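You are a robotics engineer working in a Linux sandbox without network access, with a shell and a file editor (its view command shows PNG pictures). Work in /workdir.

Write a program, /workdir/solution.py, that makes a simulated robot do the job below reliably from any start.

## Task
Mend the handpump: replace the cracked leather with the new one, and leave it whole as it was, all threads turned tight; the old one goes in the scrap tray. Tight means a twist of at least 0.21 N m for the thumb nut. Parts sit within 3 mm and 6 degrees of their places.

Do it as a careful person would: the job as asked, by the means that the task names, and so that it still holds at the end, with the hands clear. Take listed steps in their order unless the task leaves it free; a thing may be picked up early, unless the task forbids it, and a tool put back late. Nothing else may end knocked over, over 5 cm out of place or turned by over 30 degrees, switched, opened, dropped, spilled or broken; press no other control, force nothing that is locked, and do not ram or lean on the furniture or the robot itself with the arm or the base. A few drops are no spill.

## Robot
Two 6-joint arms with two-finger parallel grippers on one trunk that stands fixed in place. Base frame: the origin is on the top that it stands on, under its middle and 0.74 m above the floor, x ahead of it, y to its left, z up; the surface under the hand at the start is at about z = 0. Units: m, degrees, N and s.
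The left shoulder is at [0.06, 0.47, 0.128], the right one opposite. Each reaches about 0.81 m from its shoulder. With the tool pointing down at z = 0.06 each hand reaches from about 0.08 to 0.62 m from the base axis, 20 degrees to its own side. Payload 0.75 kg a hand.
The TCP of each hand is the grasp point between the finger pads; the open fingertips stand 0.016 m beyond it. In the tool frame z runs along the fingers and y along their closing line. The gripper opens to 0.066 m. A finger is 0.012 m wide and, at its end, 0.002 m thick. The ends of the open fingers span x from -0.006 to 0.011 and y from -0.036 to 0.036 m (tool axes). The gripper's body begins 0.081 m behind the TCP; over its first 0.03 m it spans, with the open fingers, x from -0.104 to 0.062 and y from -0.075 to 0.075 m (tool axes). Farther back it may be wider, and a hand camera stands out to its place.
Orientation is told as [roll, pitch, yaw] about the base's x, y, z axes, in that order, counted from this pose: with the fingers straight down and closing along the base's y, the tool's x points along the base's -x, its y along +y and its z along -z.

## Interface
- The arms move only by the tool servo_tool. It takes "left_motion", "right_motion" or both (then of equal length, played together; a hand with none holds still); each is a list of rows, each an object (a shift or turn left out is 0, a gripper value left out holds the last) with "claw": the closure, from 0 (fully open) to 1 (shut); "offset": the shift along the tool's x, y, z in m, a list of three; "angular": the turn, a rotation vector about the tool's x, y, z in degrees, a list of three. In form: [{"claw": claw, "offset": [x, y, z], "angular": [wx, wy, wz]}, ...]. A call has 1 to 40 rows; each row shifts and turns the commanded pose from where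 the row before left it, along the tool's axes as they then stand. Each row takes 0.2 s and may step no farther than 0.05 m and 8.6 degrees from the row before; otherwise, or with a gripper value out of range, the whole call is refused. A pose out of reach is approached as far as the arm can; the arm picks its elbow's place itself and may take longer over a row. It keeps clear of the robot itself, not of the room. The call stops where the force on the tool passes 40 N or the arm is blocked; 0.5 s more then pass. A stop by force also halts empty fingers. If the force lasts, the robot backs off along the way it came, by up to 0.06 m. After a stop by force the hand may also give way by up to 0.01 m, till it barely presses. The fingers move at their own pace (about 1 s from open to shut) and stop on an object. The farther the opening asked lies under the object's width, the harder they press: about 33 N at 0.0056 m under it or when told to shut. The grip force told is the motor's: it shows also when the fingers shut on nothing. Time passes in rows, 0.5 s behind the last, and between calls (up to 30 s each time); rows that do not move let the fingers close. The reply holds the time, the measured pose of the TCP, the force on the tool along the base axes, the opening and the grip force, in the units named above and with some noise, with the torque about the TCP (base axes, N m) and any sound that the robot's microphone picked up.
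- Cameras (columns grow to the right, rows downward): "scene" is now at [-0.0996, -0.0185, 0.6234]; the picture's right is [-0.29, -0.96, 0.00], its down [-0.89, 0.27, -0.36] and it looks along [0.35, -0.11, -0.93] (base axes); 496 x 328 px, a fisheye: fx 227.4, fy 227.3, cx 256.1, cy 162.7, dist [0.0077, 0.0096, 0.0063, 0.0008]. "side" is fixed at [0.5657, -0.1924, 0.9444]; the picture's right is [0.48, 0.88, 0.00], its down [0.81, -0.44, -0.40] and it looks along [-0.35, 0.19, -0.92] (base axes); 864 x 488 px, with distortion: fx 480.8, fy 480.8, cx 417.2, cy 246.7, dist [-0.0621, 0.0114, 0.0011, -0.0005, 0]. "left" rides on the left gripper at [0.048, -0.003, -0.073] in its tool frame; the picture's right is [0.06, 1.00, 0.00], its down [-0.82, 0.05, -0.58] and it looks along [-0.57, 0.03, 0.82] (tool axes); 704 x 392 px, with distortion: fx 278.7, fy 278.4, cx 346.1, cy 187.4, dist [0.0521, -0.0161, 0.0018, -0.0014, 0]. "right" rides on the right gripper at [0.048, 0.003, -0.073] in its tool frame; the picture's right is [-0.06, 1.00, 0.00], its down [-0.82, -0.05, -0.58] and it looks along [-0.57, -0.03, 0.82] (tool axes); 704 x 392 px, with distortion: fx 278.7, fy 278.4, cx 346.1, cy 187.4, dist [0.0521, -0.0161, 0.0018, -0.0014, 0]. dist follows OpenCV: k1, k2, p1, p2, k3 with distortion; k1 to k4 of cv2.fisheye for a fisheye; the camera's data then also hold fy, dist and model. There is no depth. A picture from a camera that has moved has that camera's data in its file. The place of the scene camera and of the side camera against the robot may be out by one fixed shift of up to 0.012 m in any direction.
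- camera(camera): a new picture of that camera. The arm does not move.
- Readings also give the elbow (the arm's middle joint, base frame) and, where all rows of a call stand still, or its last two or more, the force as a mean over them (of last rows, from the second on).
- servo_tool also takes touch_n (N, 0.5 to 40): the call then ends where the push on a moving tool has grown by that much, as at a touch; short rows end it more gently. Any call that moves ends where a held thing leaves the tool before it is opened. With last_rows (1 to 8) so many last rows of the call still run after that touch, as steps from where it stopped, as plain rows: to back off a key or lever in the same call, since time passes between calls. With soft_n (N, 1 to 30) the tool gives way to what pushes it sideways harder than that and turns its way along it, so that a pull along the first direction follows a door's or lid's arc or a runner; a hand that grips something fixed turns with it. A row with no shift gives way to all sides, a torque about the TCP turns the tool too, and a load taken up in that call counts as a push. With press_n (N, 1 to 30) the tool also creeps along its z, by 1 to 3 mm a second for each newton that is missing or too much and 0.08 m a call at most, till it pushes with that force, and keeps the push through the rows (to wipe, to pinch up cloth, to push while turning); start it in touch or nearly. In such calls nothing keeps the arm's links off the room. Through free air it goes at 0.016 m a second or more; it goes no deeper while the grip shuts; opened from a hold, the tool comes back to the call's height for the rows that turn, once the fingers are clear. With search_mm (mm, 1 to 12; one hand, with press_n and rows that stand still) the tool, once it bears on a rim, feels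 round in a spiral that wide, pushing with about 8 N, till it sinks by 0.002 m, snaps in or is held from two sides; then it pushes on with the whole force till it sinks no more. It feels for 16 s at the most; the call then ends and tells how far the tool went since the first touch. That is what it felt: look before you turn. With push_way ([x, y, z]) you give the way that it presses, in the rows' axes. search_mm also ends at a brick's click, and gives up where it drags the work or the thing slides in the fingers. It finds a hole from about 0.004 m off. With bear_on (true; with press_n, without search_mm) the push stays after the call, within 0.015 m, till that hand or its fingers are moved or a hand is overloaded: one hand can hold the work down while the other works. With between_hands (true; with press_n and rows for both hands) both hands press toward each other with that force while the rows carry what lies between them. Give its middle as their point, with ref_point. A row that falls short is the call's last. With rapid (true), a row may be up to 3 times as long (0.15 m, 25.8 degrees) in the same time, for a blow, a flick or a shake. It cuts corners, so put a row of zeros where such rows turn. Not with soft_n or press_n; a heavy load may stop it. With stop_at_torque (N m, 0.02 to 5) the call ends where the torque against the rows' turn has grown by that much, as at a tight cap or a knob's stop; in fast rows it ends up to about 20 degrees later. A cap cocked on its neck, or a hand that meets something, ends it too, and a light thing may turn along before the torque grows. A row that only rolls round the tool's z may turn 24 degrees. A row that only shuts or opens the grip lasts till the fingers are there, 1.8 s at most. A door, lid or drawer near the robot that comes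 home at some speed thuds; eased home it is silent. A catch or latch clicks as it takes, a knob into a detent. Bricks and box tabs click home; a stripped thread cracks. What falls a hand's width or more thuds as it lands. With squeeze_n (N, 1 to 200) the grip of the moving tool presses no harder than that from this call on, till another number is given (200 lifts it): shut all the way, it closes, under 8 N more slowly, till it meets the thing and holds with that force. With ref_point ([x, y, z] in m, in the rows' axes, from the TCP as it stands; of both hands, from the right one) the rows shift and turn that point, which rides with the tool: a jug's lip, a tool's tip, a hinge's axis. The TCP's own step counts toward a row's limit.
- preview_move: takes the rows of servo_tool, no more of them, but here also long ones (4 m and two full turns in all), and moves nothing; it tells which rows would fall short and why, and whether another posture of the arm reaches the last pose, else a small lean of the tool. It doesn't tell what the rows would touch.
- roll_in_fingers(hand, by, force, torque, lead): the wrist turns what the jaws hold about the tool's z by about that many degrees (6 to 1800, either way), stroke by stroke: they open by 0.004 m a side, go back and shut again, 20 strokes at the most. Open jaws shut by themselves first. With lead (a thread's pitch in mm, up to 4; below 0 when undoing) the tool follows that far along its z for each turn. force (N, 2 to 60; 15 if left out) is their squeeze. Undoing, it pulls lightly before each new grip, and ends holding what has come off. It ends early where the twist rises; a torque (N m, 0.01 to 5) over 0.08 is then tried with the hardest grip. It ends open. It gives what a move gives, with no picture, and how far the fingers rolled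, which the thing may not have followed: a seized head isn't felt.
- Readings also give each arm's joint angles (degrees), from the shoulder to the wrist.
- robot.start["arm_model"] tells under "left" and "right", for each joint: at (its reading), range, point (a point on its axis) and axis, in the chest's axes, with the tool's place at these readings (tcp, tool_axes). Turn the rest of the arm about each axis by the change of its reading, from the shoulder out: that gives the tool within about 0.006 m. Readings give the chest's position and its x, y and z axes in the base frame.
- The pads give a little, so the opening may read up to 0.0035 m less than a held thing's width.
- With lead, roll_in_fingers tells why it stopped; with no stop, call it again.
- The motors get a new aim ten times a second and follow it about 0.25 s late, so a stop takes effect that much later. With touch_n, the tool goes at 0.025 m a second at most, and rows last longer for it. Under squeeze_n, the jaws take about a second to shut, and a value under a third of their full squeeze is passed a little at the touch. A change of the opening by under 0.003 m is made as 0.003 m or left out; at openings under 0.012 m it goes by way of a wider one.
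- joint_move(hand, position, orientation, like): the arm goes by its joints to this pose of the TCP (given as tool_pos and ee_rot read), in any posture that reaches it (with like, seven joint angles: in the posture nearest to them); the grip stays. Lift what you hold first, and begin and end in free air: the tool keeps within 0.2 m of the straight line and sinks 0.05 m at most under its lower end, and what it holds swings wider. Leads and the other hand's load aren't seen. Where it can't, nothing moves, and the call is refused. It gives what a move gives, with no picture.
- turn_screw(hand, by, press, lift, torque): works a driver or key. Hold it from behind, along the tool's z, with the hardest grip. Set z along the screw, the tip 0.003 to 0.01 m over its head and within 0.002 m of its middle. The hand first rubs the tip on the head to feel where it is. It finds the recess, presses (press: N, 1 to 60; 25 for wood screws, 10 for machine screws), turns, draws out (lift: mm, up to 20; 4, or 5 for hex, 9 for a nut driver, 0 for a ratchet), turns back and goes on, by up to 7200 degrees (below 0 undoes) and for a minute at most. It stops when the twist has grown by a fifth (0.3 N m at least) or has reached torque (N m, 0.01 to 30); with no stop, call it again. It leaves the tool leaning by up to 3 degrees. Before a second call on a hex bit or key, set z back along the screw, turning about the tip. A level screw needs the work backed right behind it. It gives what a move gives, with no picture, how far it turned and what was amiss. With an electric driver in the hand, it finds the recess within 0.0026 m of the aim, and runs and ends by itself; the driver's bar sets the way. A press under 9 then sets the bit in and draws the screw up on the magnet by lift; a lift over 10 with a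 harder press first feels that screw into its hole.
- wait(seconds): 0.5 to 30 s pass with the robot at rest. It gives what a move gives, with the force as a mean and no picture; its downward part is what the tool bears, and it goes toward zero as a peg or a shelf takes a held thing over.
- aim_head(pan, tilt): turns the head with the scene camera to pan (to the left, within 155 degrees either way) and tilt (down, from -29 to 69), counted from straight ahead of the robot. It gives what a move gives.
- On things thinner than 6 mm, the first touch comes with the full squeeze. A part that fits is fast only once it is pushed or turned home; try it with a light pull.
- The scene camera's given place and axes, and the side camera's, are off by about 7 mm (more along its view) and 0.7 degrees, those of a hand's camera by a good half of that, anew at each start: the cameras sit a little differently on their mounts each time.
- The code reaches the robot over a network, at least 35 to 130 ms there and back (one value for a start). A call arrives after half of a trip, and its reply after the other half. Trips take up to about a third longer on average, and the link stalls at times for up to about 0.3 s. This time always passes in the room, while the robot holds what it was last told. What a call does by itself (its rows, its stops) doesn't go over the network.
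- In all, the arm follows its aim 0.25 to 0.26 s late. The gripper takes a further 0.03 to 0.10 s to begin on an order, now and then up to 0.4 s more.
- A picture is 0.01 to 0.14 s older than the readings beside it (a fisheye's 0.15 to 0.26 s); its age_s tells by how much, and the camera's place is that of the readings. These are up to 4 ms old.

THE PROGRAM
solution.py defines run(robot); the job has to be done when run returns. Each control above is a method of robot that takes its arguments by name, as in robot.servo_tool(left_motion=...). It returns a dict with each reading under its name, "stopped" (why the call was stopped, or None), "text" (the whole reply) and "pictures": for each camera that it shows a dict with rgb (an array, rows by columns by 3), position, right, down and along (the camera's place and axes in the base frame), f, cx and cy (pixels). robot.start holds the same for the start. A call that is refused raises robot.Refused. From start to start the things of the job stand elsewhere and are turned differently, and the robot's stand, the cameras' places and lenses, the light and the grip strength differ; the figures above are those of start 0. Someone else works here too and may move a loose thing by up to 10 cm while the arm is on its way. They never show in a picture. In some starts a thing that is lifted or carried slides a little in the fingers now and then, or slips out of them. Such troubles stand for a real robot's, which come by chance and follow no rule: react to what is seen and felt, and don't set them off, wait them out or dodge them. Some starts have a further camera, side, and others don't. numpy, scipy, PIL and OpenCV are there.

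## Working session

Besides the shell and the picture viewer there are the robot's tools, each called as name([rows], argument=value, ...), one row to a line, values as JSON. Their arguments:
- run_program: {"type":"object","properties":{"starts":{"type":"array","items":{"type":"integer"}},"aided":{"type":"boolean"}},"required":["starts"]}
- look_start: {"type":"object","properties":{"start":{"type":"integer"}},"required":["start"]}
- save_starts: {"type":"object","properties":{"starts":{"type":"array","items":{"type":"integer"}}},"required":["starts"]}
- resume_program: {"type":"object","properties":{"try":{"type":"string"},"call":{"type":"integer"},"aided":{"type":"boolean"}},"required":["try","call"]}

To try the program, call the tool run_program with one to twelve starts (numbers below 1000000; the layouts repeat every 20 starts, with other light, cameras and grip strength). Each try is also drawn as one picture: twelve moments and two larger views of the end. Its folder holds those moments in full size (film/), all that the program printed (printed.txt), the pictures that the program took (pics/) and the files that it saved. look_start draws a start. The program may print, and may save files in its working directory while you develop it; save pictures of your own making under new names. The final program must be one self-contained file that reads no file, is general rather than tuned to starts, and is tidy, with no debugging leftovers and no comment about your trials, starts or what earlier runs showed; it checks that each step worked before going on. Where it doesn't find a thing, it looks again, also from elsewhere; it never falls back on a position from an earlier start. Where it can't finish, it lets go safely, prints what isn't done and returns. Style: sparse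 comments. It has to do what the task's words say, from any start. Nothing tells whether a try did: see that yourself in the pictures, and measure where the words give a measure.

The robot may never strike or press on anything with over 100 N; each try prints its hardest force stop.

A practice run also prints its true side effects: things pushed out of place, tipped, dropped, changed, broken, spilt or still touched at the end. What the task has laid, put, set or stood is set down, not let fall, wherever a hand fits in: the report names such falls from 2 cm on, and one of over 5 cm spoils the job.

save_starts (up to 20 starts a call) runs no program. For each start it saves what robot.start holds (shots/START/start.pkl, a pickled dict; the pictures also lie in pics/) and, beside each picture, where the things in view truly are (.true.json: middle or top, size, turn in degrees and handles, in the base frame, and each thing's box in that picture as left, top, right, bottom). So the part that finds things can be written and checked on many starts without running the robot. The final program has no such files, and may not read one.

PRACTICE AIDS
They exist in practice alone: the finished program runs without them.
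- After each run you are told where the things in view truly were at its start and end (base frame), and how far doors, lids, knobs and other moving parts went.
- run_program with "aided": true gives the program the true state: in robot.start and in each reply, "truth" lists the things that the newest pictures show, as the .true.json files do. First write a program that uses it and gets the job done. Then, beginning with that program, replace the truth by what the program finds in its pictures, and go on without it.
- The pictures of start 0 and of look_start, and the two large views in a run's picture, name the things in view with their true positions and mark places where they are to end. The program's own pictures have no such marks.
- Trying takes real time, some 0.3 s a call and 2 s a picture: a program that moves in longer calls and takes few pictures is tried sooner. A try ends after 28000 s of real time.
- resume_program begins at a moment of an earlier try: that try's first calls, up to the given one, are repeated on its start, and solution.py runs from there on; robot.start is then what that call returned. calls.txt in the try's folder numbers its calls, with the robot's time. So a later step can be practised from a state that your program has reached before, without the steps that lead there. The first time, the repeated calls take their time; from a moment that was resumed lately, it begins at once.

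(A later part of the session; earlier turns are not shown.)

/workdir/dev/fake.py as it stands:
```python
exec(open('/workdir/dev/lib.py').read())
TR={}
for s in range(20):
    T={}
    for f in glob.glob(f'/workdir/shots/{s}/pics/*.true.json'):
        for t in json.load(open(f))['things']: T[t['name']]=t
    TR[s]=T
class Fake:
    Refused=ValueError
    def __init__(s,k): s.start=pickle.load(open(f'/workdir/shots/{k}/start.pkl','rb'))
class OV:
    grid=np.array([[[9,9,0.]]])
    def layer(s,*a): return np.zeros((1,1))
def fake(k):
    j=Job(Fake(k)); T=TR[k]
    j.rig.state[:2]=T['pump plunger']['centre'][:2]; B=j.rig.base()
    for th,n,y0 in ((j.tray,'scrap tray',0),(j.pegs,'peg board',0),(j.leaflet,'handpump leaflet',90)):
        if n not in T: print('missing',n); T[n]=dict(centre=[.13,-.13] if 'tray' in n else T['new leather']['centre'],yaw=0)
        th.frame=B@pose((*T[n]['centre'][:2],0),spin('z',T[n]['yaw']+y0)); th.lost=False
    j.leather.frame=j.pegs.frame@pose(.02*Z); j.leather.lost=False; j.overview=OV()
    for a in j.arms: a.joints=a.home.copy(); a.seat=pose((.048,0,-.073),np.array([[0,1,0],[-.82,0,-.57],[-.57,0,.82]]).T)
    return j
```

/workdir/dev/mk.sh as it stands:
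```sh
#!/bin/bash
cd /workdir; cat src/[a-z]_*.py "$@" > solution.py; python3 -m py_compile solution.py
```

```bash
cd /workdir; (python3 dev/t13.py 14 1 > tmp/t13a.txt 2>&1 &); python3 dev/t13.py 14 2 > tmp/t13b.txt 2>&1; sleep 20; cat tmp/t13a.txt tmp/t13b.txt
```

```text
 9 s4 [288. 295.] h-156 d148 FAIL 0s
/workdir/dev/t13.py:20: RuntimeWarning: invalid value encountered in arccos
  s1,place=j.best_place(sp,t,grip,j.places(t,t.bound_for)); a=np.degrees(np.arccos(place[2,2]))
 6 s6 [ 62. 243.] h-169 d 58 | l85 ->nan 11s
 2 s2 [232.  66.] h-106 d 32 | l85 ->0 10s
10 s3 [196. 164.] h  76 d 92 | l85 ->0 7s
17 s3 [172. 301.] h -54 d 94 | l85 ->0 8s
11 s2 [140. 216.] h  39 d 44 | l85 ->0 3s
13 s3 [ 72. 323.] h-159 d144 | l85 ->0 21s
16 s2 [171. 192.] h 162 d 23 | l85 ->0 15s
missing peg board
15 s2 [167. 262.] h -31 d 32 | l85 ->0 1s
 0 s4 [ 31. 222.] h  -5 d 49 | l85 ->0 13s
 1 s6 [150. 246.] h -76 d 35 | l85 ->0 12s
 2 s5 [128. 293.] h-104 d 88 | l85 ->0 7s
 2 s1 [ 32. 179.] h 106 d 33 | l85 ->0 11s
16 s4 [141. 192.] h-141 d  7 | l85 ->0 15s
missing scrap tray
 3 s3 [134. 287.] h   8 d 61 | l85 ->0 7s
13 s6 [ 82. 210.] h  89 d 16 | l85 ->0 13s
 9 s3 [240. 227.] h 170 d 61 FAIL 0s
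missing peg board
15 s4 [160. 319.] h -81 d 75 | l85 ->0 3s
12 s5 [ 73. 219.] h -30 d 36 | l85 ->0 6s
 7 s2 [168. 223.] h-166 d 25 | l85 ->0 10s
 2 s4 [238. 274.] h-150 d108 | l85 ->0 2s
15 s2 [125. 342.] h 134 d 62 | l85 ->0 4s
18 s1 [ 14. 215.] h -61 d 48 | l85 ->0 4s
11 s5 [230. 203.] h 151 d 40 | l85 ->88 | l85 ->0 15s
 8 s3 [116. 215.] h  63 d  3 | l85 ->0 12s
 0 s3 [-17. 306.] h  81 d110 | l85 ->0 19s
 7 s2 [112. 258.] h 105 d 38 | l85 ->0 13s
13 of 14
```

```bash
cd /workdir; sleep 30; tail -2 tmp/t13a.txt; dev/mk.sh dev/dbg.py; cat dev/dbg.py; cat dev/sum.py
```

```text
 6 s3 [ 52. 184.] h-168 d 18 | l85 ->71 | l85 ->0 27s
13 of 14


# ======== dev only
import pickle, time, os, traceback
np.set_printoptions(precision=2, suppress=True, linewidth=220)
LOG, TRACE, JOB, DEPTH, LOG0 = [], [], [], [0], []
def mm(g): return (np.asarray(g) * ([1e3, 1e3, 1e3, 1, 1, 1] if len(g) == 6 else 1e3)).round(1)
def note(*a): TRACE.append('#%d %s%s' % (len(LOG), ' ' * DEPTH[0], ' '.join(map(str, a))))
_call = Rig.call
def call(self, name, **kw):
    r = _call(self, name, **kw)
    LOG.append((name, kw, {k: ({c: {a: b for a, b in p.items() if a != 'rgb'} for c, p in v.items()} if k == 'pictures' else v) for k, v in r.items()}))
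    if 'text' in r and name != 'camera':
        ex = [l for l in r['text'].split('\n') if not any(l.startswith(k) for k in ('clock', 'left_', 'right_', 'chest', 'head', 'left joints allow', 'right joints allow', 'stops so far'))]
        if ex or r['stopped']: note('!!', name, ' | '.join(ex)[:400])
    return r
Rig.call = call
def truth(name):
    for n, kw, r in LOG[::-1][:3]:
        if r.get('truth'):
            c = [t['centre'] for t in LOG0[0] if 'plunger' in t['name']][0]
            return ' '.join('T%s%s' % (tuple(int(round(x)) for x in 1e3 * np.r_[np.subtract(t['centre'], c)[:2], t['foot_top_z'][0]]), t['tilt'] or '') for t in r['truth'] if name.replace('left ', '').replace('right ', '') in t['name'] and 'foot_top_z' in t)
def brief(a): return getattr(a, 'name', None) or getattr(a, 'hand', None) or (mm(a[:3, 3]) if getattr(a, 'shape', 0) == (4, 4) else a if isinstance(a, (int, float, str)) else getattr(a, '__name__', ''))
def wrapm(cls, name, after=None, before=True):
    f = getattr(cls, name)
    def g(self, *a, **k):
        n = len(LOG)
        if before: note(name, *map(brief, a), 't=%.0f' % JOB[0].rig.reply['clock']); DEPTH[0] += 1
        try: r = f(self, *a, **k)
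        except Trouble as e:
            if before: note('TROUBLE', e)
            raise
        finally: DEPTH[0] -= before
        if after: after(self, r, len(LOG) - n, *a, **k)
        return r
    setattr(cls, name, g)
def st(arm):
    r = arm.rig.reply
    return 'F%s T%s w%.1f g%.0f' % (r[arm.hand + '_wrist_force'], r[arm.hand + '_ft_torque'], arm.opening * 1e3, r[arm.hand + '_grasp_force'])
for n in ('survey', 'seek', 'scan', 'take', 'put', 'carry', 'undo', 'run_down', 'tighten', 'sight_barrel'):
    if hasattr(Job, n): wrapm(Job, n)
wrapm(Job, 'plan', lambda s, r, n, *a: note('plan', brief(a[1]), r and (r[0].hand, 'lean %.0f' % np.degrees(np.arccos(np.clip(-r[1][2, 2], -1, 1))), mm(r[2][:3, 3]))), False)
wrapm(Bench, 'drive', lambda s, r, n, arm, goal: note('drive', arm.hand, n, mm(arm.tool()[:3, 3]), 'miss', mm(gap(arm.frames(goal)[6], arm.tool())[:3]), 'q', arm.joints.round(), 'bias', arm.bias[1:5].round(2), 'drag', arm.drag[1:3].round(2)), False)
wrapm(Arm, 'settle', lambda s, r, n, goal, *a, point=(0, 0, 0), **k: note('settle', n, mm(gap(goal @ pose(point), s.tool() @ pose(point)))), False)
wrapm(Arm, 'open', lambda s, r, n, w, *a: note('open', w, st(s)), False)
wrapm(Arm, 'twist', lambda s, r, n, w, *a, **k: note('twist %.0f -> %.1f aim %.1f' % (w, s.joints[5] * s.chain.sense, s.aim[5] * s.chain.sense), st(s), r), False)
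wrapm(Arm, 'feel_in', lambda s, r, n: note('feel_in at', mm(s.held.pose[:3, 3]), st(s)), False)
wrapm(Arm, 'dip', lambda s, r, n, d: note('dip', n, 'at', mm(s.held.pose[:3, 3]), st(s)), False)
_push, _move = Arm.push, Arm.move
def push(self, goal, *a, **k):
    rows = []
    def move(s, g, *a, **k):
        r = _move(s, g, *a, **k); e = gap(g, s.tool()) * 1e3
        rows.append('%.1f/%.1f/%.1f/%.0f' % ((s.tool()[2, 3] - goal[2, 3]) * 1e3, -e[2], norm(e[:2]), s.force)); return r
    Arm.move = move
    try: return _push(self, goal, *a, **k)
    finally: Arm.move = _move; note('push h/lag/side/F', *rows)
Arm.push = push
_fit, _learn, _look = Bench.fit, Rig.learn, Bench.study
def fit(self, picture, camera, arm, thing, frame, cover):
    f = _fit(self, picture, camera, arm, thing, frame, cover)
    p = arm.tool() @ f.frame if thing.holder else f.frame
    note(' fit', thing.name, 's%.2f n%d u%.1f' % (f.support, f.count, f.surprise), 'd', mm(gap(f.frame, frame)), 'at', mm(p[:3, 3]), 'tilt %.1f' % tilt(p), truth(thing.name) or '')
    return f
def learn(self, predict, fit_with, accept):
    def fw(*a):
        f = fit_with(*a); note(' learn', predict.__name__, 's%.2f n%d u%.1f' % (f.support, f.count, f.surprise), mm(gap(f.frame, f.start)), '' if accept(f) else 'NO'); return f
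    return _learn(self, predict, fw, accept)
def look(self, picture, arm, *things):
    r = _look(self, picture, arm, *things)
    LOG[-1][2]['dev'] = dict(hand=arm.hand, cam=arm.camera(), mount=arm.mount(), opening=arm.opening, base=self.rig.base(), things=[(t.name, t.pose, t.lost, t.seated, bool(t.holder)) for t in self.things])
    return r
Bench.fit, Rig.learn, Bench.study = fit, learn, look
_init = Job.__init__
def init(self, robot): JOB.append(self); LOG0.append(robot.start.get('truth')); _init(self, robot)
Job.__init__ = init
_run = run
def run(robot):
    try: _run(robot)
    except Exception: note(traceback.format_exc().replace("\n", " | ")[-600:]); print(traceback.format_exc()[-700:])
    finally:
        open('trace.txt', 'w').write('\n'.join(TRACE) + '\n'); pickle.dump(LOG, open('log.pkl', 'wb'))
        print('calls', len(LOG), 'pictures', sum(n == 'camera' for n, _, _ in LOG), 'cpu %.0f' % time.process_time())
import sys,re,glob
for pat in sys.argv[1:]:
  for d in sorted(glob.glob(f'/workdir/runs/{pat}*/')):
    T=open(d+'trace.txt').read().split('\n'); out=[]; cur=None; seen=set(); extra=[]
    for l in T:
        m=re.match(r'#(\d+) +(\S+) ?(.*)',l)
        if not m: continue
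        n,k,r=m.groups()
        if k=='TROUBLE' and n not in seen: seen.add(n); extra.append(f'#{n} {r[4:44]}')
        if k=='feel_in': extra.append(f'#{n} feel '+re.sub(r' +',' ',r.split('F')[0][3:]).strip())
        if k=='tighten': cur=[r[0].upper()+'#'+n]; out.append(cur)
        elif k in('undo','carry','run_down'): cur=None
        elif k=='twist' and cur is not None:
            a=float(r.split()[2]); t=float(re.search(r'T\[.*?, .*?, (.*?)\]',r).group(1)); g=float(re.search(r' g(-?\d+)',r).group(1))
            if g>10: cur.append((a,t))
    print(d.split('/')[-2],'|'.join(extra))
    print('    ',' '.join('%s:%.0f°,%s'%(c[0],sum(max(b[0]-a[0],0) for a,b in zip(c[1:],c[2:])),'/'.join('%.0f'%(100*t) for a,t in c[1:][-4:-1])) for c in out))
```

run_program(starts=[260,266,280,286,242,243,244,245,248,249,256,258])

```text
start 260: the program ran to its end; ended at 1967 s after 1202 calls; force stops 0; side effects: none; picture: runs/041_start260/film.png
truly, at the start (base frame, m): new leather middle [0.441, -0.169, 0.023], turned -101.0 degrees; pump barrel middle [0.354, 0.05, 0.09], turned -90.0 degrees; thumb nut middle [0.375, 0.114, 0.15], turned -90.0 degrees; thumb nut middle [0.375, -0.014, 0.15], turned -90.0 degrees; lift pump scrap top [0.31, -0.283, 0.004], turned -85.0 degrees; pump plunger middle [0.375, 0.05, 0.117], slid to -0.0 (shut 0.0, open 0.04); scrap tray middle [0.31, -0.283, 0.013], turned -85.0 degrees; peg board middle [0.441, -0.169, 0.012], turned -101.0 degrees; handpump leaflet middle [0.622, -0.105, 0.133], turned -94.0 degrees
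truly, at the end (base frame, m): new leather middle [0.375, 0.051, 0.045], turned -165.0 degrees; pump barrel middle [0.354, 0.05, 0.09], turned -90.0 degrees; thumb nut middle [0.375, 0.114, 0.15], turned -53.0 degrees; thumb nut middle [0.375, -0.014, 0.15], turned -7.0 degrees; cracked leather middle [0.312, -0.279, 0.007], turned 15.0 degrees; lift pump scrap top [0.312, -0.279, 0.004], turned -85.0 degrees; scrap tray middle [0.312, -0.279, 0.013], turned -85.0 degrees; pump plunger middle [0.375, 0.05, 0.117], slid to -0.0 (shut 0.0, open 0.04)
truly, parts that move: pump plunger slides from 0 (shut) to 40 (open) mm: -0 at the start, -0 to 1.3 on the way, -0 at the end
The pump is mended.
calls 1202 pictures 145 cpu 135

start 266: the program ran to its end; ended at 2235 s after 1361 calls; force stops 0; side effects: none; picture: runs/041_start266/film.png
truly, at the start (base frame, m): new leather middle [0.419, -0.126, 0.023], turned -76.0 degrees; pump barrel middle [0.354, 0.05, 0.09], turned -90.0 degrees; thumb nut middle [0.375, 0.114, 0.15], turned -90.0 degrees; thumb nut middle [0.375, -0.014, 0.15], turned -90.0 degrees; lift pump scrap top [0.317, -0.278, 0.004], turned -102.0 degrees; pump plunger middle [0.375, 0.05, 0.117], slid to -0.0 (shut 0.0, open 0.04); scrap tray middle [0.317, -0.278, 0.013], turned -102.0 degrees; peg board middle [0.419, -0.126, 0.012], turned -76.0 degrees; handpump leaflet middle [0.637, -0.142, 0.133], turned -82.0 degrees
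truly, at the end (base frame, m): new leather middle [0.376, 0.05, 0.045], turned -45.0 degrees; pump barrel middle [0.354, 0.049, 0.09], turned -90.0 degrees; thumb nut middle [0.375, 0.114, 0.15], turned -48.0 degrees; thumb nut middle [0.375, -0.014, 0.15], turned -130.0 degrees; cracked leather middle [0.316, -0.278, 0.007], turned -166.0 degrees; lift pump scrap top [0.317, -0.278, 0.004], turned -102.0 degrees; scrap tray middle [0.317, -0.278, 0.013], turned -102.0 degrees; pump plunger middle [0.375, 0.05, 0.117], slid to -0.0 (shut 0.0, open 0.04)
truly, parts that move: pump plunger slides from 0 (shut) to 40 (open) mm: -0 at the start, -0 to -0 on the way, -0 at the end
Trying again: the right thumb nut slipped out of the fingers
Trying again: the right arm does not reach far enough
Trying again: the right hand cannot bring the new leather there
Trying again: the weight slipped out of the fingers
Trying again: the right thumb nut slipped out of the fingers
The pump is mended.
calls 1361 pictures 171 cpu 211

start 280: the program ran to its end; ended at 2024 s after 1340 calls; force stops 0; side effects: none; picture: runs/041_start280/film.png
truly, at the start (base frame, m): new leather middle [0.441, -0.169, 0.023], turned -101.0 degrees; pump barrel middle [0.354, 0.05, 0.09], turned -90.0 degrees; thumb nut middle [0.375, 0.114, 0.15], turned -90.0 degrees; thumb nut middle [0.375, -0.014, 0.15], turned -90.0 degrees; lift pump scrap top [0.31, -0.283, 0.004], turned -85.0 degrees; pump plunger middle [0.375, 0.05, 0.117], slid to -0.0 (shut 0.0, open 0.04); scrap tray middle [0.31, -0.283, 0.013], turned -85.0 degrees; peg board middle [0.441, -0.169, 0.012], turned -101.0 degrees; handpump leaflet middle [0.622, -0.105, 0.133], turned -94.0 degrees
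truly, at the end (base frame, m): new leather middle [0.375, 0.05, 0.045], turned -167.0 degrees; pump barrel middle [0.354, 0.05, 0.09], turned -90.0 degrees; thumb nut middle [0.375, 0.114, 0.15], turned 166.0 degrees; thumb nut middle [0.375, -0.014, 0.15], turned -108.0 degrees; cracked leather middle [0.313, -0.286, 0.007], turned 16.0 degrees; lift pump scrap top [0.31, -0.287, 0.004], turned -85.0 degrees; scrap tray middle [0.31, -0.287, 0.013], turned -85.0 degrees; pump plunger middle [0.376, 0.05, 0.117], slid to -0.0 (shut 0.0, open 0.04)
truly, parts that move: pump plunger slides from 0 (shut) to 40 (open) mm: -0 at the start, -0 to 1.5 on the way, -0 at the end
Trying again: the right hand met something at the right thumb nut
Trying again: the right hand met something at the right thumb nut
The pump is mended.
calls 1340 pictures 149 cpu 135

start 286: the program ran to its end; ended at 2080 s after 1316 calls; force stops 0; side effects: none; picture: runs/041_start286/film.png
truly, at the start (base frame, m): new leather middle [0.419, -0.126, 0.023], turned -76.0 degrees; pump barrel middle [0.354, 0.05, 0.09], turned -90.0 degrees; thumb nut middle [0.375, 0.114, 0.15], turned -90.0 degrees; thumb nut middle [0.375, -0.014, 0.15], turned -90.0 degrees; lift pump scrap top [0.317, -0.278, 0.004], turned -102.0 degrees; pump plunger middle [0.375, 0.05, 0.117], slid to -0.0 (shut 0.0, open 0.04); scrap tray middle [0.317, -0.278, 0.013], turned -102.0 degrees; peg board middle [0.419, -0.126, 0.012], turned -76.0 degrees; handpump leaflet middle [0.637, -0.142, 0.133], turned -82.0 degrees
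truly, at the end (base frame, m): new leather middle [0.376, 0.051, 0.045], turned -61.0 degrees; pump barrel middle [0.354, 0.049, 0.09], turned -90.0 degrees; thumb nut middle [0.375, 0.114, 0.15], turned -75.0 degrees; thumb nut middle [0.375, -0.014, 0.15], turned 36.0 degrees; cracked leather middle [0.317, -0.281, 0.007], turned -164.0 degrees; lift pump scrap top [0.315, -0.283, 0.004], turned -102.0 degrees; scrap tray middle [0.315, -0.283, 0.013], turned -102.0 degrees; pump plunger middle [0.376, 0.049, 0.117], slid to -0.0 (shut 0.0, open 0.04)
truly, parts that move: pump plunger slides from 0 (shut) to 40 (open) mm: -0 at the start, -0 to 1.4 on the way, -0 at the end
The pump is mended.
calls 1316 pictures 147 cpu 134

start 242: the program ran to its end; ended at 1760 s after 1107 calls; force stops 0; side effects: none; picture: runs/041_start242/film.png
truly, at the start (base frame, m): new leather middle [0.212, -0.077, 0.023], turned -121.0 degrees; pump barrel middle [0.204, 0.1, 0.09], turned -90.0 degrees; thumb nut middle [0.225, 0.164, 0.15], turned -90.0 degrees; thumb nut middle [0.225, 0.036, 0.15], turned -90.0 degrees; lift pump scrap top [0.222, -0.252, 0.004], turned -96.0 degrees; pump plunger middle [0.225, 0.1, 0.117], slid to -0.0 (shut 0.0, open 0.04); handpump leaflet middle [0.44, -0.199, 0.133], turned -104.0 degrees; peg board middle [0.212, -0.077, 0.012], turned -121.0 degrees; scrap tray middle [0.222, -0.252, 0.013], turned -96.0 degrees
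truly, at the end (base frame, m): new leather middle [0.225, 0.1, 0.045], turned 15.0 degrees; pump barrel middle [0.204, 0.1, 0.09], turned -90.0 degrees; thumb nut middle [0.225, 0.164, 0.15], turned -140.0 degrees; thumb nut middle [0.225, 0.036, 0.15], turned -136.0 degrees; cracked leather middle [0.223, -0.257, 0.007], turned -162.0 degrees; lift pump scrap top [0.221, -0.257, 0.004], turned -96.0 degrees; scrap tray middle [0.221, -0.257, 0.013], turned -96.0 degrees; pump plunger middle [0.225, 0.1, 0.117], slid to -0.0 (shut 0.0, open 0.04); handpump leaflet middle [0.44, -0.199, 0.133], turned -104.0 degrees
truly, parts that move: pump plunger slides from 0 (shut) to 40 (open) mm: -0 at the start, -0 to 1.5 on the way, -0 at the end
The pump is mended.
calls 1107 pictures 147 cpu 147

start 243: the program ran to its end; ended at 1816 s after 1104 calls; force stops 0; side effects: none; picture: runs/041_start243/film.png
truly, at the start (base frame, m): new leather middle [0.253, -0.145, 0.023], turned -70.0 degrees; pump barrel middle [0.254, 0.1, 0.09], turned -90.0 degrees; thumb nut middle [0.275, 0.164, 0.15], turned -90.0 degrees; thumb nut middle [0.275, 0.036, 0.15], turned -90.0 degrees; lift pump scrap top [0.128, -0.118, 0.004], turned -74.0 degrees; pump plunger middle [0.275, 0.1, 0.117], slid to -0.0 (shut 0.0, open 0.04)
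truly, at the end (base frame, m): new leather middle [0.276, 0.099, 0.045], turned 10.0 degrees; pump barrel middle [0.255, 0.1, 0.09], turned -90.0 degrees; thumb nut middle [0.275, 0.164, 0.15], turned 42.0 degrees; thumb nut middle [0.275, 0.036, 0.15], turned 179.0 degrees; cracked leather middle [0.127, -0.116, 0.007], turned 86.0 degrees; lift pump scrap top [0.126, -0.116, 0.004], turned -74.0 degrees; pump plunger middle [0.276, 0.1, 0.117], slid to -0.0 (shut 0.0, open 0.04); peg board middle [0.253, -0.145, 0.012], turned -70.0 degrees
truly, parts that move: pump plunger slides from 0 (shut) to 40 (open) mm: -0 at the start, -0 to 1 on the way, -0 at the end
Trying again: the cracked leather does not come off
Trying again: the left thumb nut slipped out of the fingers
Trying again: the left thumb nut does not go down into its place
The pump is mended.
calls 1104 pictures 152 cpu 171

start 244: the program ran to its end; ended at 1820 s after 1138 calls; force stops 0; side effects: none; picture: runs/041_start244/film.png
truly, at the start (base frame, m): new leather middle [0.307, -0.149, 0.023], turned -91.0 degrees; pump barrel middle [0.254, 0.05, 0.09], turned -90.0 degrees; thumb nut middle [0.275, 0.114, 0.15], turned -90.0 degrees; thumb nut middle [0.275, -0.014, 0.15], turned -90.0 degrees; lift pump scrap top [0.234, -0.282, 0.004], turned -83.0 degrees; pump plunger middle [0.275, 0.05, 0.117], slid to -0.0 (shut 0.0, open 0.04); peg board middle [0.307, -0.149, 0.012], turned -91.0 degrees; scrap tray middle [0.234, -0.282, 0.013], turned -83.0 degrees; handpump leaflet middle [0.486, -0.3, 0.133], turned -80.0 degrees
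truly, at the end (base frame, m): new leather middle [0.276, 0.05, 0.045], turned -164.0 degrees; pump barrel middle [0.254, 0.049, 0.09], turned -90.0 degrees; thumb nut middle [0.275, 0.114, 0.15], turned -92.0 degrees; thumb nut middle [0.275, -0.014, 0.15], turned 35.0 degrees; cracked leather middle [0.233, -0.283, 0.007], turned -150.0 degrees; lift pump scrap top [0.234, -0.282, 0.004], turned -83.0 degrees; scrap tray middle [0.234, -0.282, 0.013], turned -83.0 degrees; handpump leaflet middle [0.486, -0.3, 0.133], turned -80.0 degrees; peg board middle [0.307, -0.15, 0.012], turned -91.0 degrees; pump plunger middle [0.276, 0.049, 0.117], slid to -0.0 (shut 0.0, open 0.04)
truly, parts that move: pump plunger slides from 0 (shut) to 40 (open) mm: -0 at the start, -0 to 0.9 on the way, -0 at the end
Trying again: the barrel is not seen where it should be
The pump is mended.
calls 1138 pictures 155 cpu 157

start 245: the program ran to its end; ended at 1620 s after 1049 calls; force stops 0; side effects: none; picture: runs/041_start245/film.png
truly, at the start (base frame, m): new leather middle [0.229, -0.095, 0.023], turned -107.0 degrees; pump barrel middle [0.204, 0.1, 0.09], turned -90.0 degrees; thumb nut middle [0.225, 0.164, 0.15], turned -90.0 degrees; thumb nut middle [0.225, 0.036, 0.15], turned -90.0 degrees; lift pump scrap top [0.115, -0.245, 0.004], turned -96.0 degrees; pump plunger middle [0.225, 0.1, 0.117], slid to -0.0 (shut 0.0, open 0.04); handpump leaflet middle [0.455, -0.055, 0.133], turned -108.0 degrees; peg board middle [0.229, -0.095, 0.012], turned -107.0 degrees; scrap tray middle [0.115, -0.245, 0.013], turned -96.0 degrees
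truly, at the end (base frame, m): new leather middle [0.225, 0.1, 0.045], turned -91.0 degrees; pump barrel middle [0.203, 0.101, 0.09], turned -90.0 degrees; thumb nut middle [0.225, 0.164, 0.15], turned -63.0 degrees; thumb nut middle [0.225, 0.036, 0.15], turned -74.0 degrees; cracked leather middle [0.112, -0.25, 0.007], turned 41.0 degrees; lift pump scrap top [0.115, -0.25, 0.004], turned -96.0 degrees; pump plunger middle [0.225, 0.101, 0.117], slid to -0.0 (shut 0.0, open 0.04); scrap tray middle [0.115, -0.25, 0.013], turned -96.0 degrees
truly, parts that move: pump plunger slides from 0 (shut) to 40 (open) mm: -0 at the start, -0 to 0.9 on the way, -0 at the end
The pump is mended.
calls 1049 pictures 143 cpu 149

start 248: the program ran to its end; ended at 1656 s after 1063 calls; force stops 0; side effects: none; picture: runs/041_start248/film.png
truly, at the start (base frame, m): new leather middle [0.285, -0.072, 0.023], turned -115.0 degrees; pump barrel middle [0.254, 0.1, 0.09], turned -90.0 degrees; thumb nut middle [0.275, 0.164, 0.15], turned -90.0 degrees; thumb nut middle [0.275, 0.036, 0.15], turned -90.0 degrees; lift pump scrap top [0.302, -0.259, 0.004], turned -87.0 degrees; pump plunger middle [0.275, 0.1, 0.117], slid to -0.0 (shut 0.0, open 0.04); peg board middle [0.285, -0.072, 0.012], turned -115.0 degrees; scrap tray middle [0.302, -0.259, 0.013], turned -87.0 degrees; handpump leaflet middle [0.501, -0.259, 0.133], turned -86.0 degrees
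truly, at the end (base frame, m): new leather middle [0.275, 0.1, 0.045], turned -164.0 degrees; pump barrel middle [0.253, 0.099, 0.09], turned -90.0 degrees; thumb nut middle [0.275, 0.164, 0.15], turned -80.0 degrees; thumb nut middle [0.275, 0.036, 0.15], turned 168.0 degrees; cracked leather middle [0.303, -0.264, 0.007], turned -150.0 degrees; lift pump scrap top [0.302, -0.263, 0.004], turned -87.0 degrees; scrap tray middle [0.302, -0.263, 0.013], turned -87.0 degrees; pump plunger middle [0.274, 0.099, 0.117], slid to -0.0 (shut 0.0, open 0.04); handpump leaflet middle [0.501, -0.259, 0.133], turned -86.0 degrees
truly, parts that move: pump plunger slides from 0 (shut) to 40 (open) mm: -0 at the start, -0 to 1.3 on the way, -0 at the end
The pump is mended.
calls 1063 pictures 142 cpu 139

start 249: the program ran to its end; ended at 1738 s after 1045 calls; force stops 0; side effects: none; picture: runs/041_start249/film.png
truly, at the start (base frame, m): new leather middle [0.246, -0.068, 0.023], turned -68.0 degrees; pump barrel middle [0.154, 0.1, 0.09], turned -90.0 degrees; thumb nut middle [0.175, 0.164, 0.15], turned -90.0 degrees; thumb nut middle [0.175, 0.036, 0.15], turned -90.0 degrees; lift pump scrap top [0.214, -0.237, 0.004], turned -125.0 degrees; pump plunger middle [0.175, 0.1, 0.117], slid to -0.0 (shut 0.0, open 0.04); handpump leaflet middle [0.409, -0.058, 0.133], turned -92.0 degrees; peg board middle [0.246, -0.068, 0.012], turned -68.0 degrees; scrap tray middle [0.214, -0.237, 0.013], turned -125.0 degrees
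truly, at the end (base frame, m): new leather middle [0.175, 0.1, 0.045], turned -45.0 degrees; pump barrel middle [0.154, 0.101, 0.09], turned -90.0 degrees; thumb nut middle [0.175, 0.164, 0.15], turned -72.0 degrees; thumb nut middle [0.175, 0.036, 0.15], turned -55.0 degrees; cracked leather middle [0.218, -0.236, 0.007], turned 1.0 degrees; lift pump scrap top [0.217, -0.233, 0.004], turned -125.0 degrees; scrap tray middle [0.217, -0.233, 0.013], turned -125.0 degrees; pump plunger middle [0.175, 0.101, 0.117], slid to -0.0 (shut 0.0, open 0.04); enamel mug middle [0.469, 0.657, 0.043], turned 110.0 degrees
truly, parts that move: pump plunger slides from 0 (shut) to 40 (open) mm: -0 at the start, -0 to 1 on the way, -0 at the end
Trying again: the weight is not seen where it should be
The pump is mended.
calls 1045 pictures 146 cpu 167

start 256: the program ran to its end; ended at 1716 s after 1153 calls; force stops 0; side effects: none; picture: runs/041_start256/film.png
truly, at the start (base frame, m): new leather middle [0.196, -0.078, 0.023], turned -79.0 degrees; pump barrel middle [0.254, 0.1, 0.09], turned -90.0 degrees; thumb nut middle [0.275, 0.164, 0.15], turned -90.0 degrees; thumb nut middle [0.275, 0.036, 0.15], turned -90.0 degrees; lift pump scrap top [0.236, -0.267, 0.004], turned -97.0 degrees; pump plunger middle [0.275, 0.1, 0.117], slid to -0.0 (shut 0.0, open 0.04); peg board middle [0.196, -0.078, 0.012], turned -79.0 degrees; handpump leaflet middle [0.527, -0.217, 0.133], turned -79.0 degrees; scrap tray middle [0.236, -0.267, 0.013], turned -97.0 degrees
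truly, at the end (base frame, m): new leather middle [0.275, 0.1, 0.045], turned -165.0 degrees; pump barrel middle [0.254, 0.1, 0.09], turned -90.0 degrees; thumb nut middle [0.275, 0.164, 0.15], turned -23.0 degrees; thumb nut middle [0.275, 0.036, 0.15], turned -17.0 degrees; cracked leather middle [0.235, -0.267, 0.007], turned -164.0 degrees; lift pump scrap top [0.236, -0.267, 0.004], turned -97.0 degrees; scrap tray middle [0.236, -0.267, 0.013], turned -97.0 degrees; pump plunger middle [0.276, 0.1, 0.117], slid to -0.0 (shut 0.0, open 0.04); handpump leaflet middle [0.527, -0.217, 0.133], turned -79.0 degrees
truly, parts that move: pump plunger slides from 0 (shut) to 40 (open) mm: -0 at the start, -0 to 1.5 on the way, -0 at the end
The pump is mended.
calls 1153 pictures 144 cpu 138

start 258: the program ran to its end; ended at 1901 s after 1113 calls; force stops 0; side effects: none; picture: runs/041_start258/film.png
truly, at the start (base frame, m): new leather middle [0.182, -0.148, 0.023], turned -84.0 degrees; pump barrel middle [0.204, 0.05, 0.09], turned -90.0 degrees; thumb nut middle [0.225, 0.114, 0.15], turned -90.0 degrees; thumb nut middle [0.225, -0.014, 0.15], turned -90.0 degrees; lift pump scrap top [0.257, -0.323, 0.004], turned -94.0 degrees; pump plunger middle [0.225, 0.05, 0.117], slid to -0.0 (shut 0.0, open 0.04); handpump leaflet middle [0.437, -0.113, 0.133], turned -95.0 degrees; peg board middle [0.182, -0.148, 0.012], turned -84.0 degrees; scrap tray middle [0.257, -0.323, 0.013], turned -94.0 degrees
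truly, at the end (base frame, m): new leather middle [0.225, 0.05, 0.045], turned 31.0 degrees; pump barrel middle [0.203, 0.05, 0.09], turned -90.0 degrees; thumb nut middle [0.225, 0.114, 0.15], turned -103.0 degrees; thumb nut middle [0.225, -0.014, 0.15], turned -159.0 degrees; cracked leather middle [0.253, -0.329, 0.007], turned 30.0 degrees; lift pump scrap top [0.256, -0.328, 0.004], turned -94.0 degrees; scrap tray middle [0.256, -0.328, 0.013], turned -94.0 degrees; peg board middle [0.183, -0.147, 0.012], turned -84.0 degrees; pump plunger middle [0.225, 0.05, 0.117], slid to 0.0003 (shut 0.0, open 0.04); handpump leaflet middle [0.437, -0.113, 0.133], turned -95.0 degrees; enamel mug middle [0.519, 0.607, 0.043], turned 110.0 degrees
truly, parts that move: pump plunger slides from 0 (shut) to 40 (open) mm: -0 at the start, -0 to 1.3 on the way, 0.3 at the end
Trying again: the scrap tray is not seen where it should be
The pump is mended.
calls 1113 pictures 147 cpu 140
```

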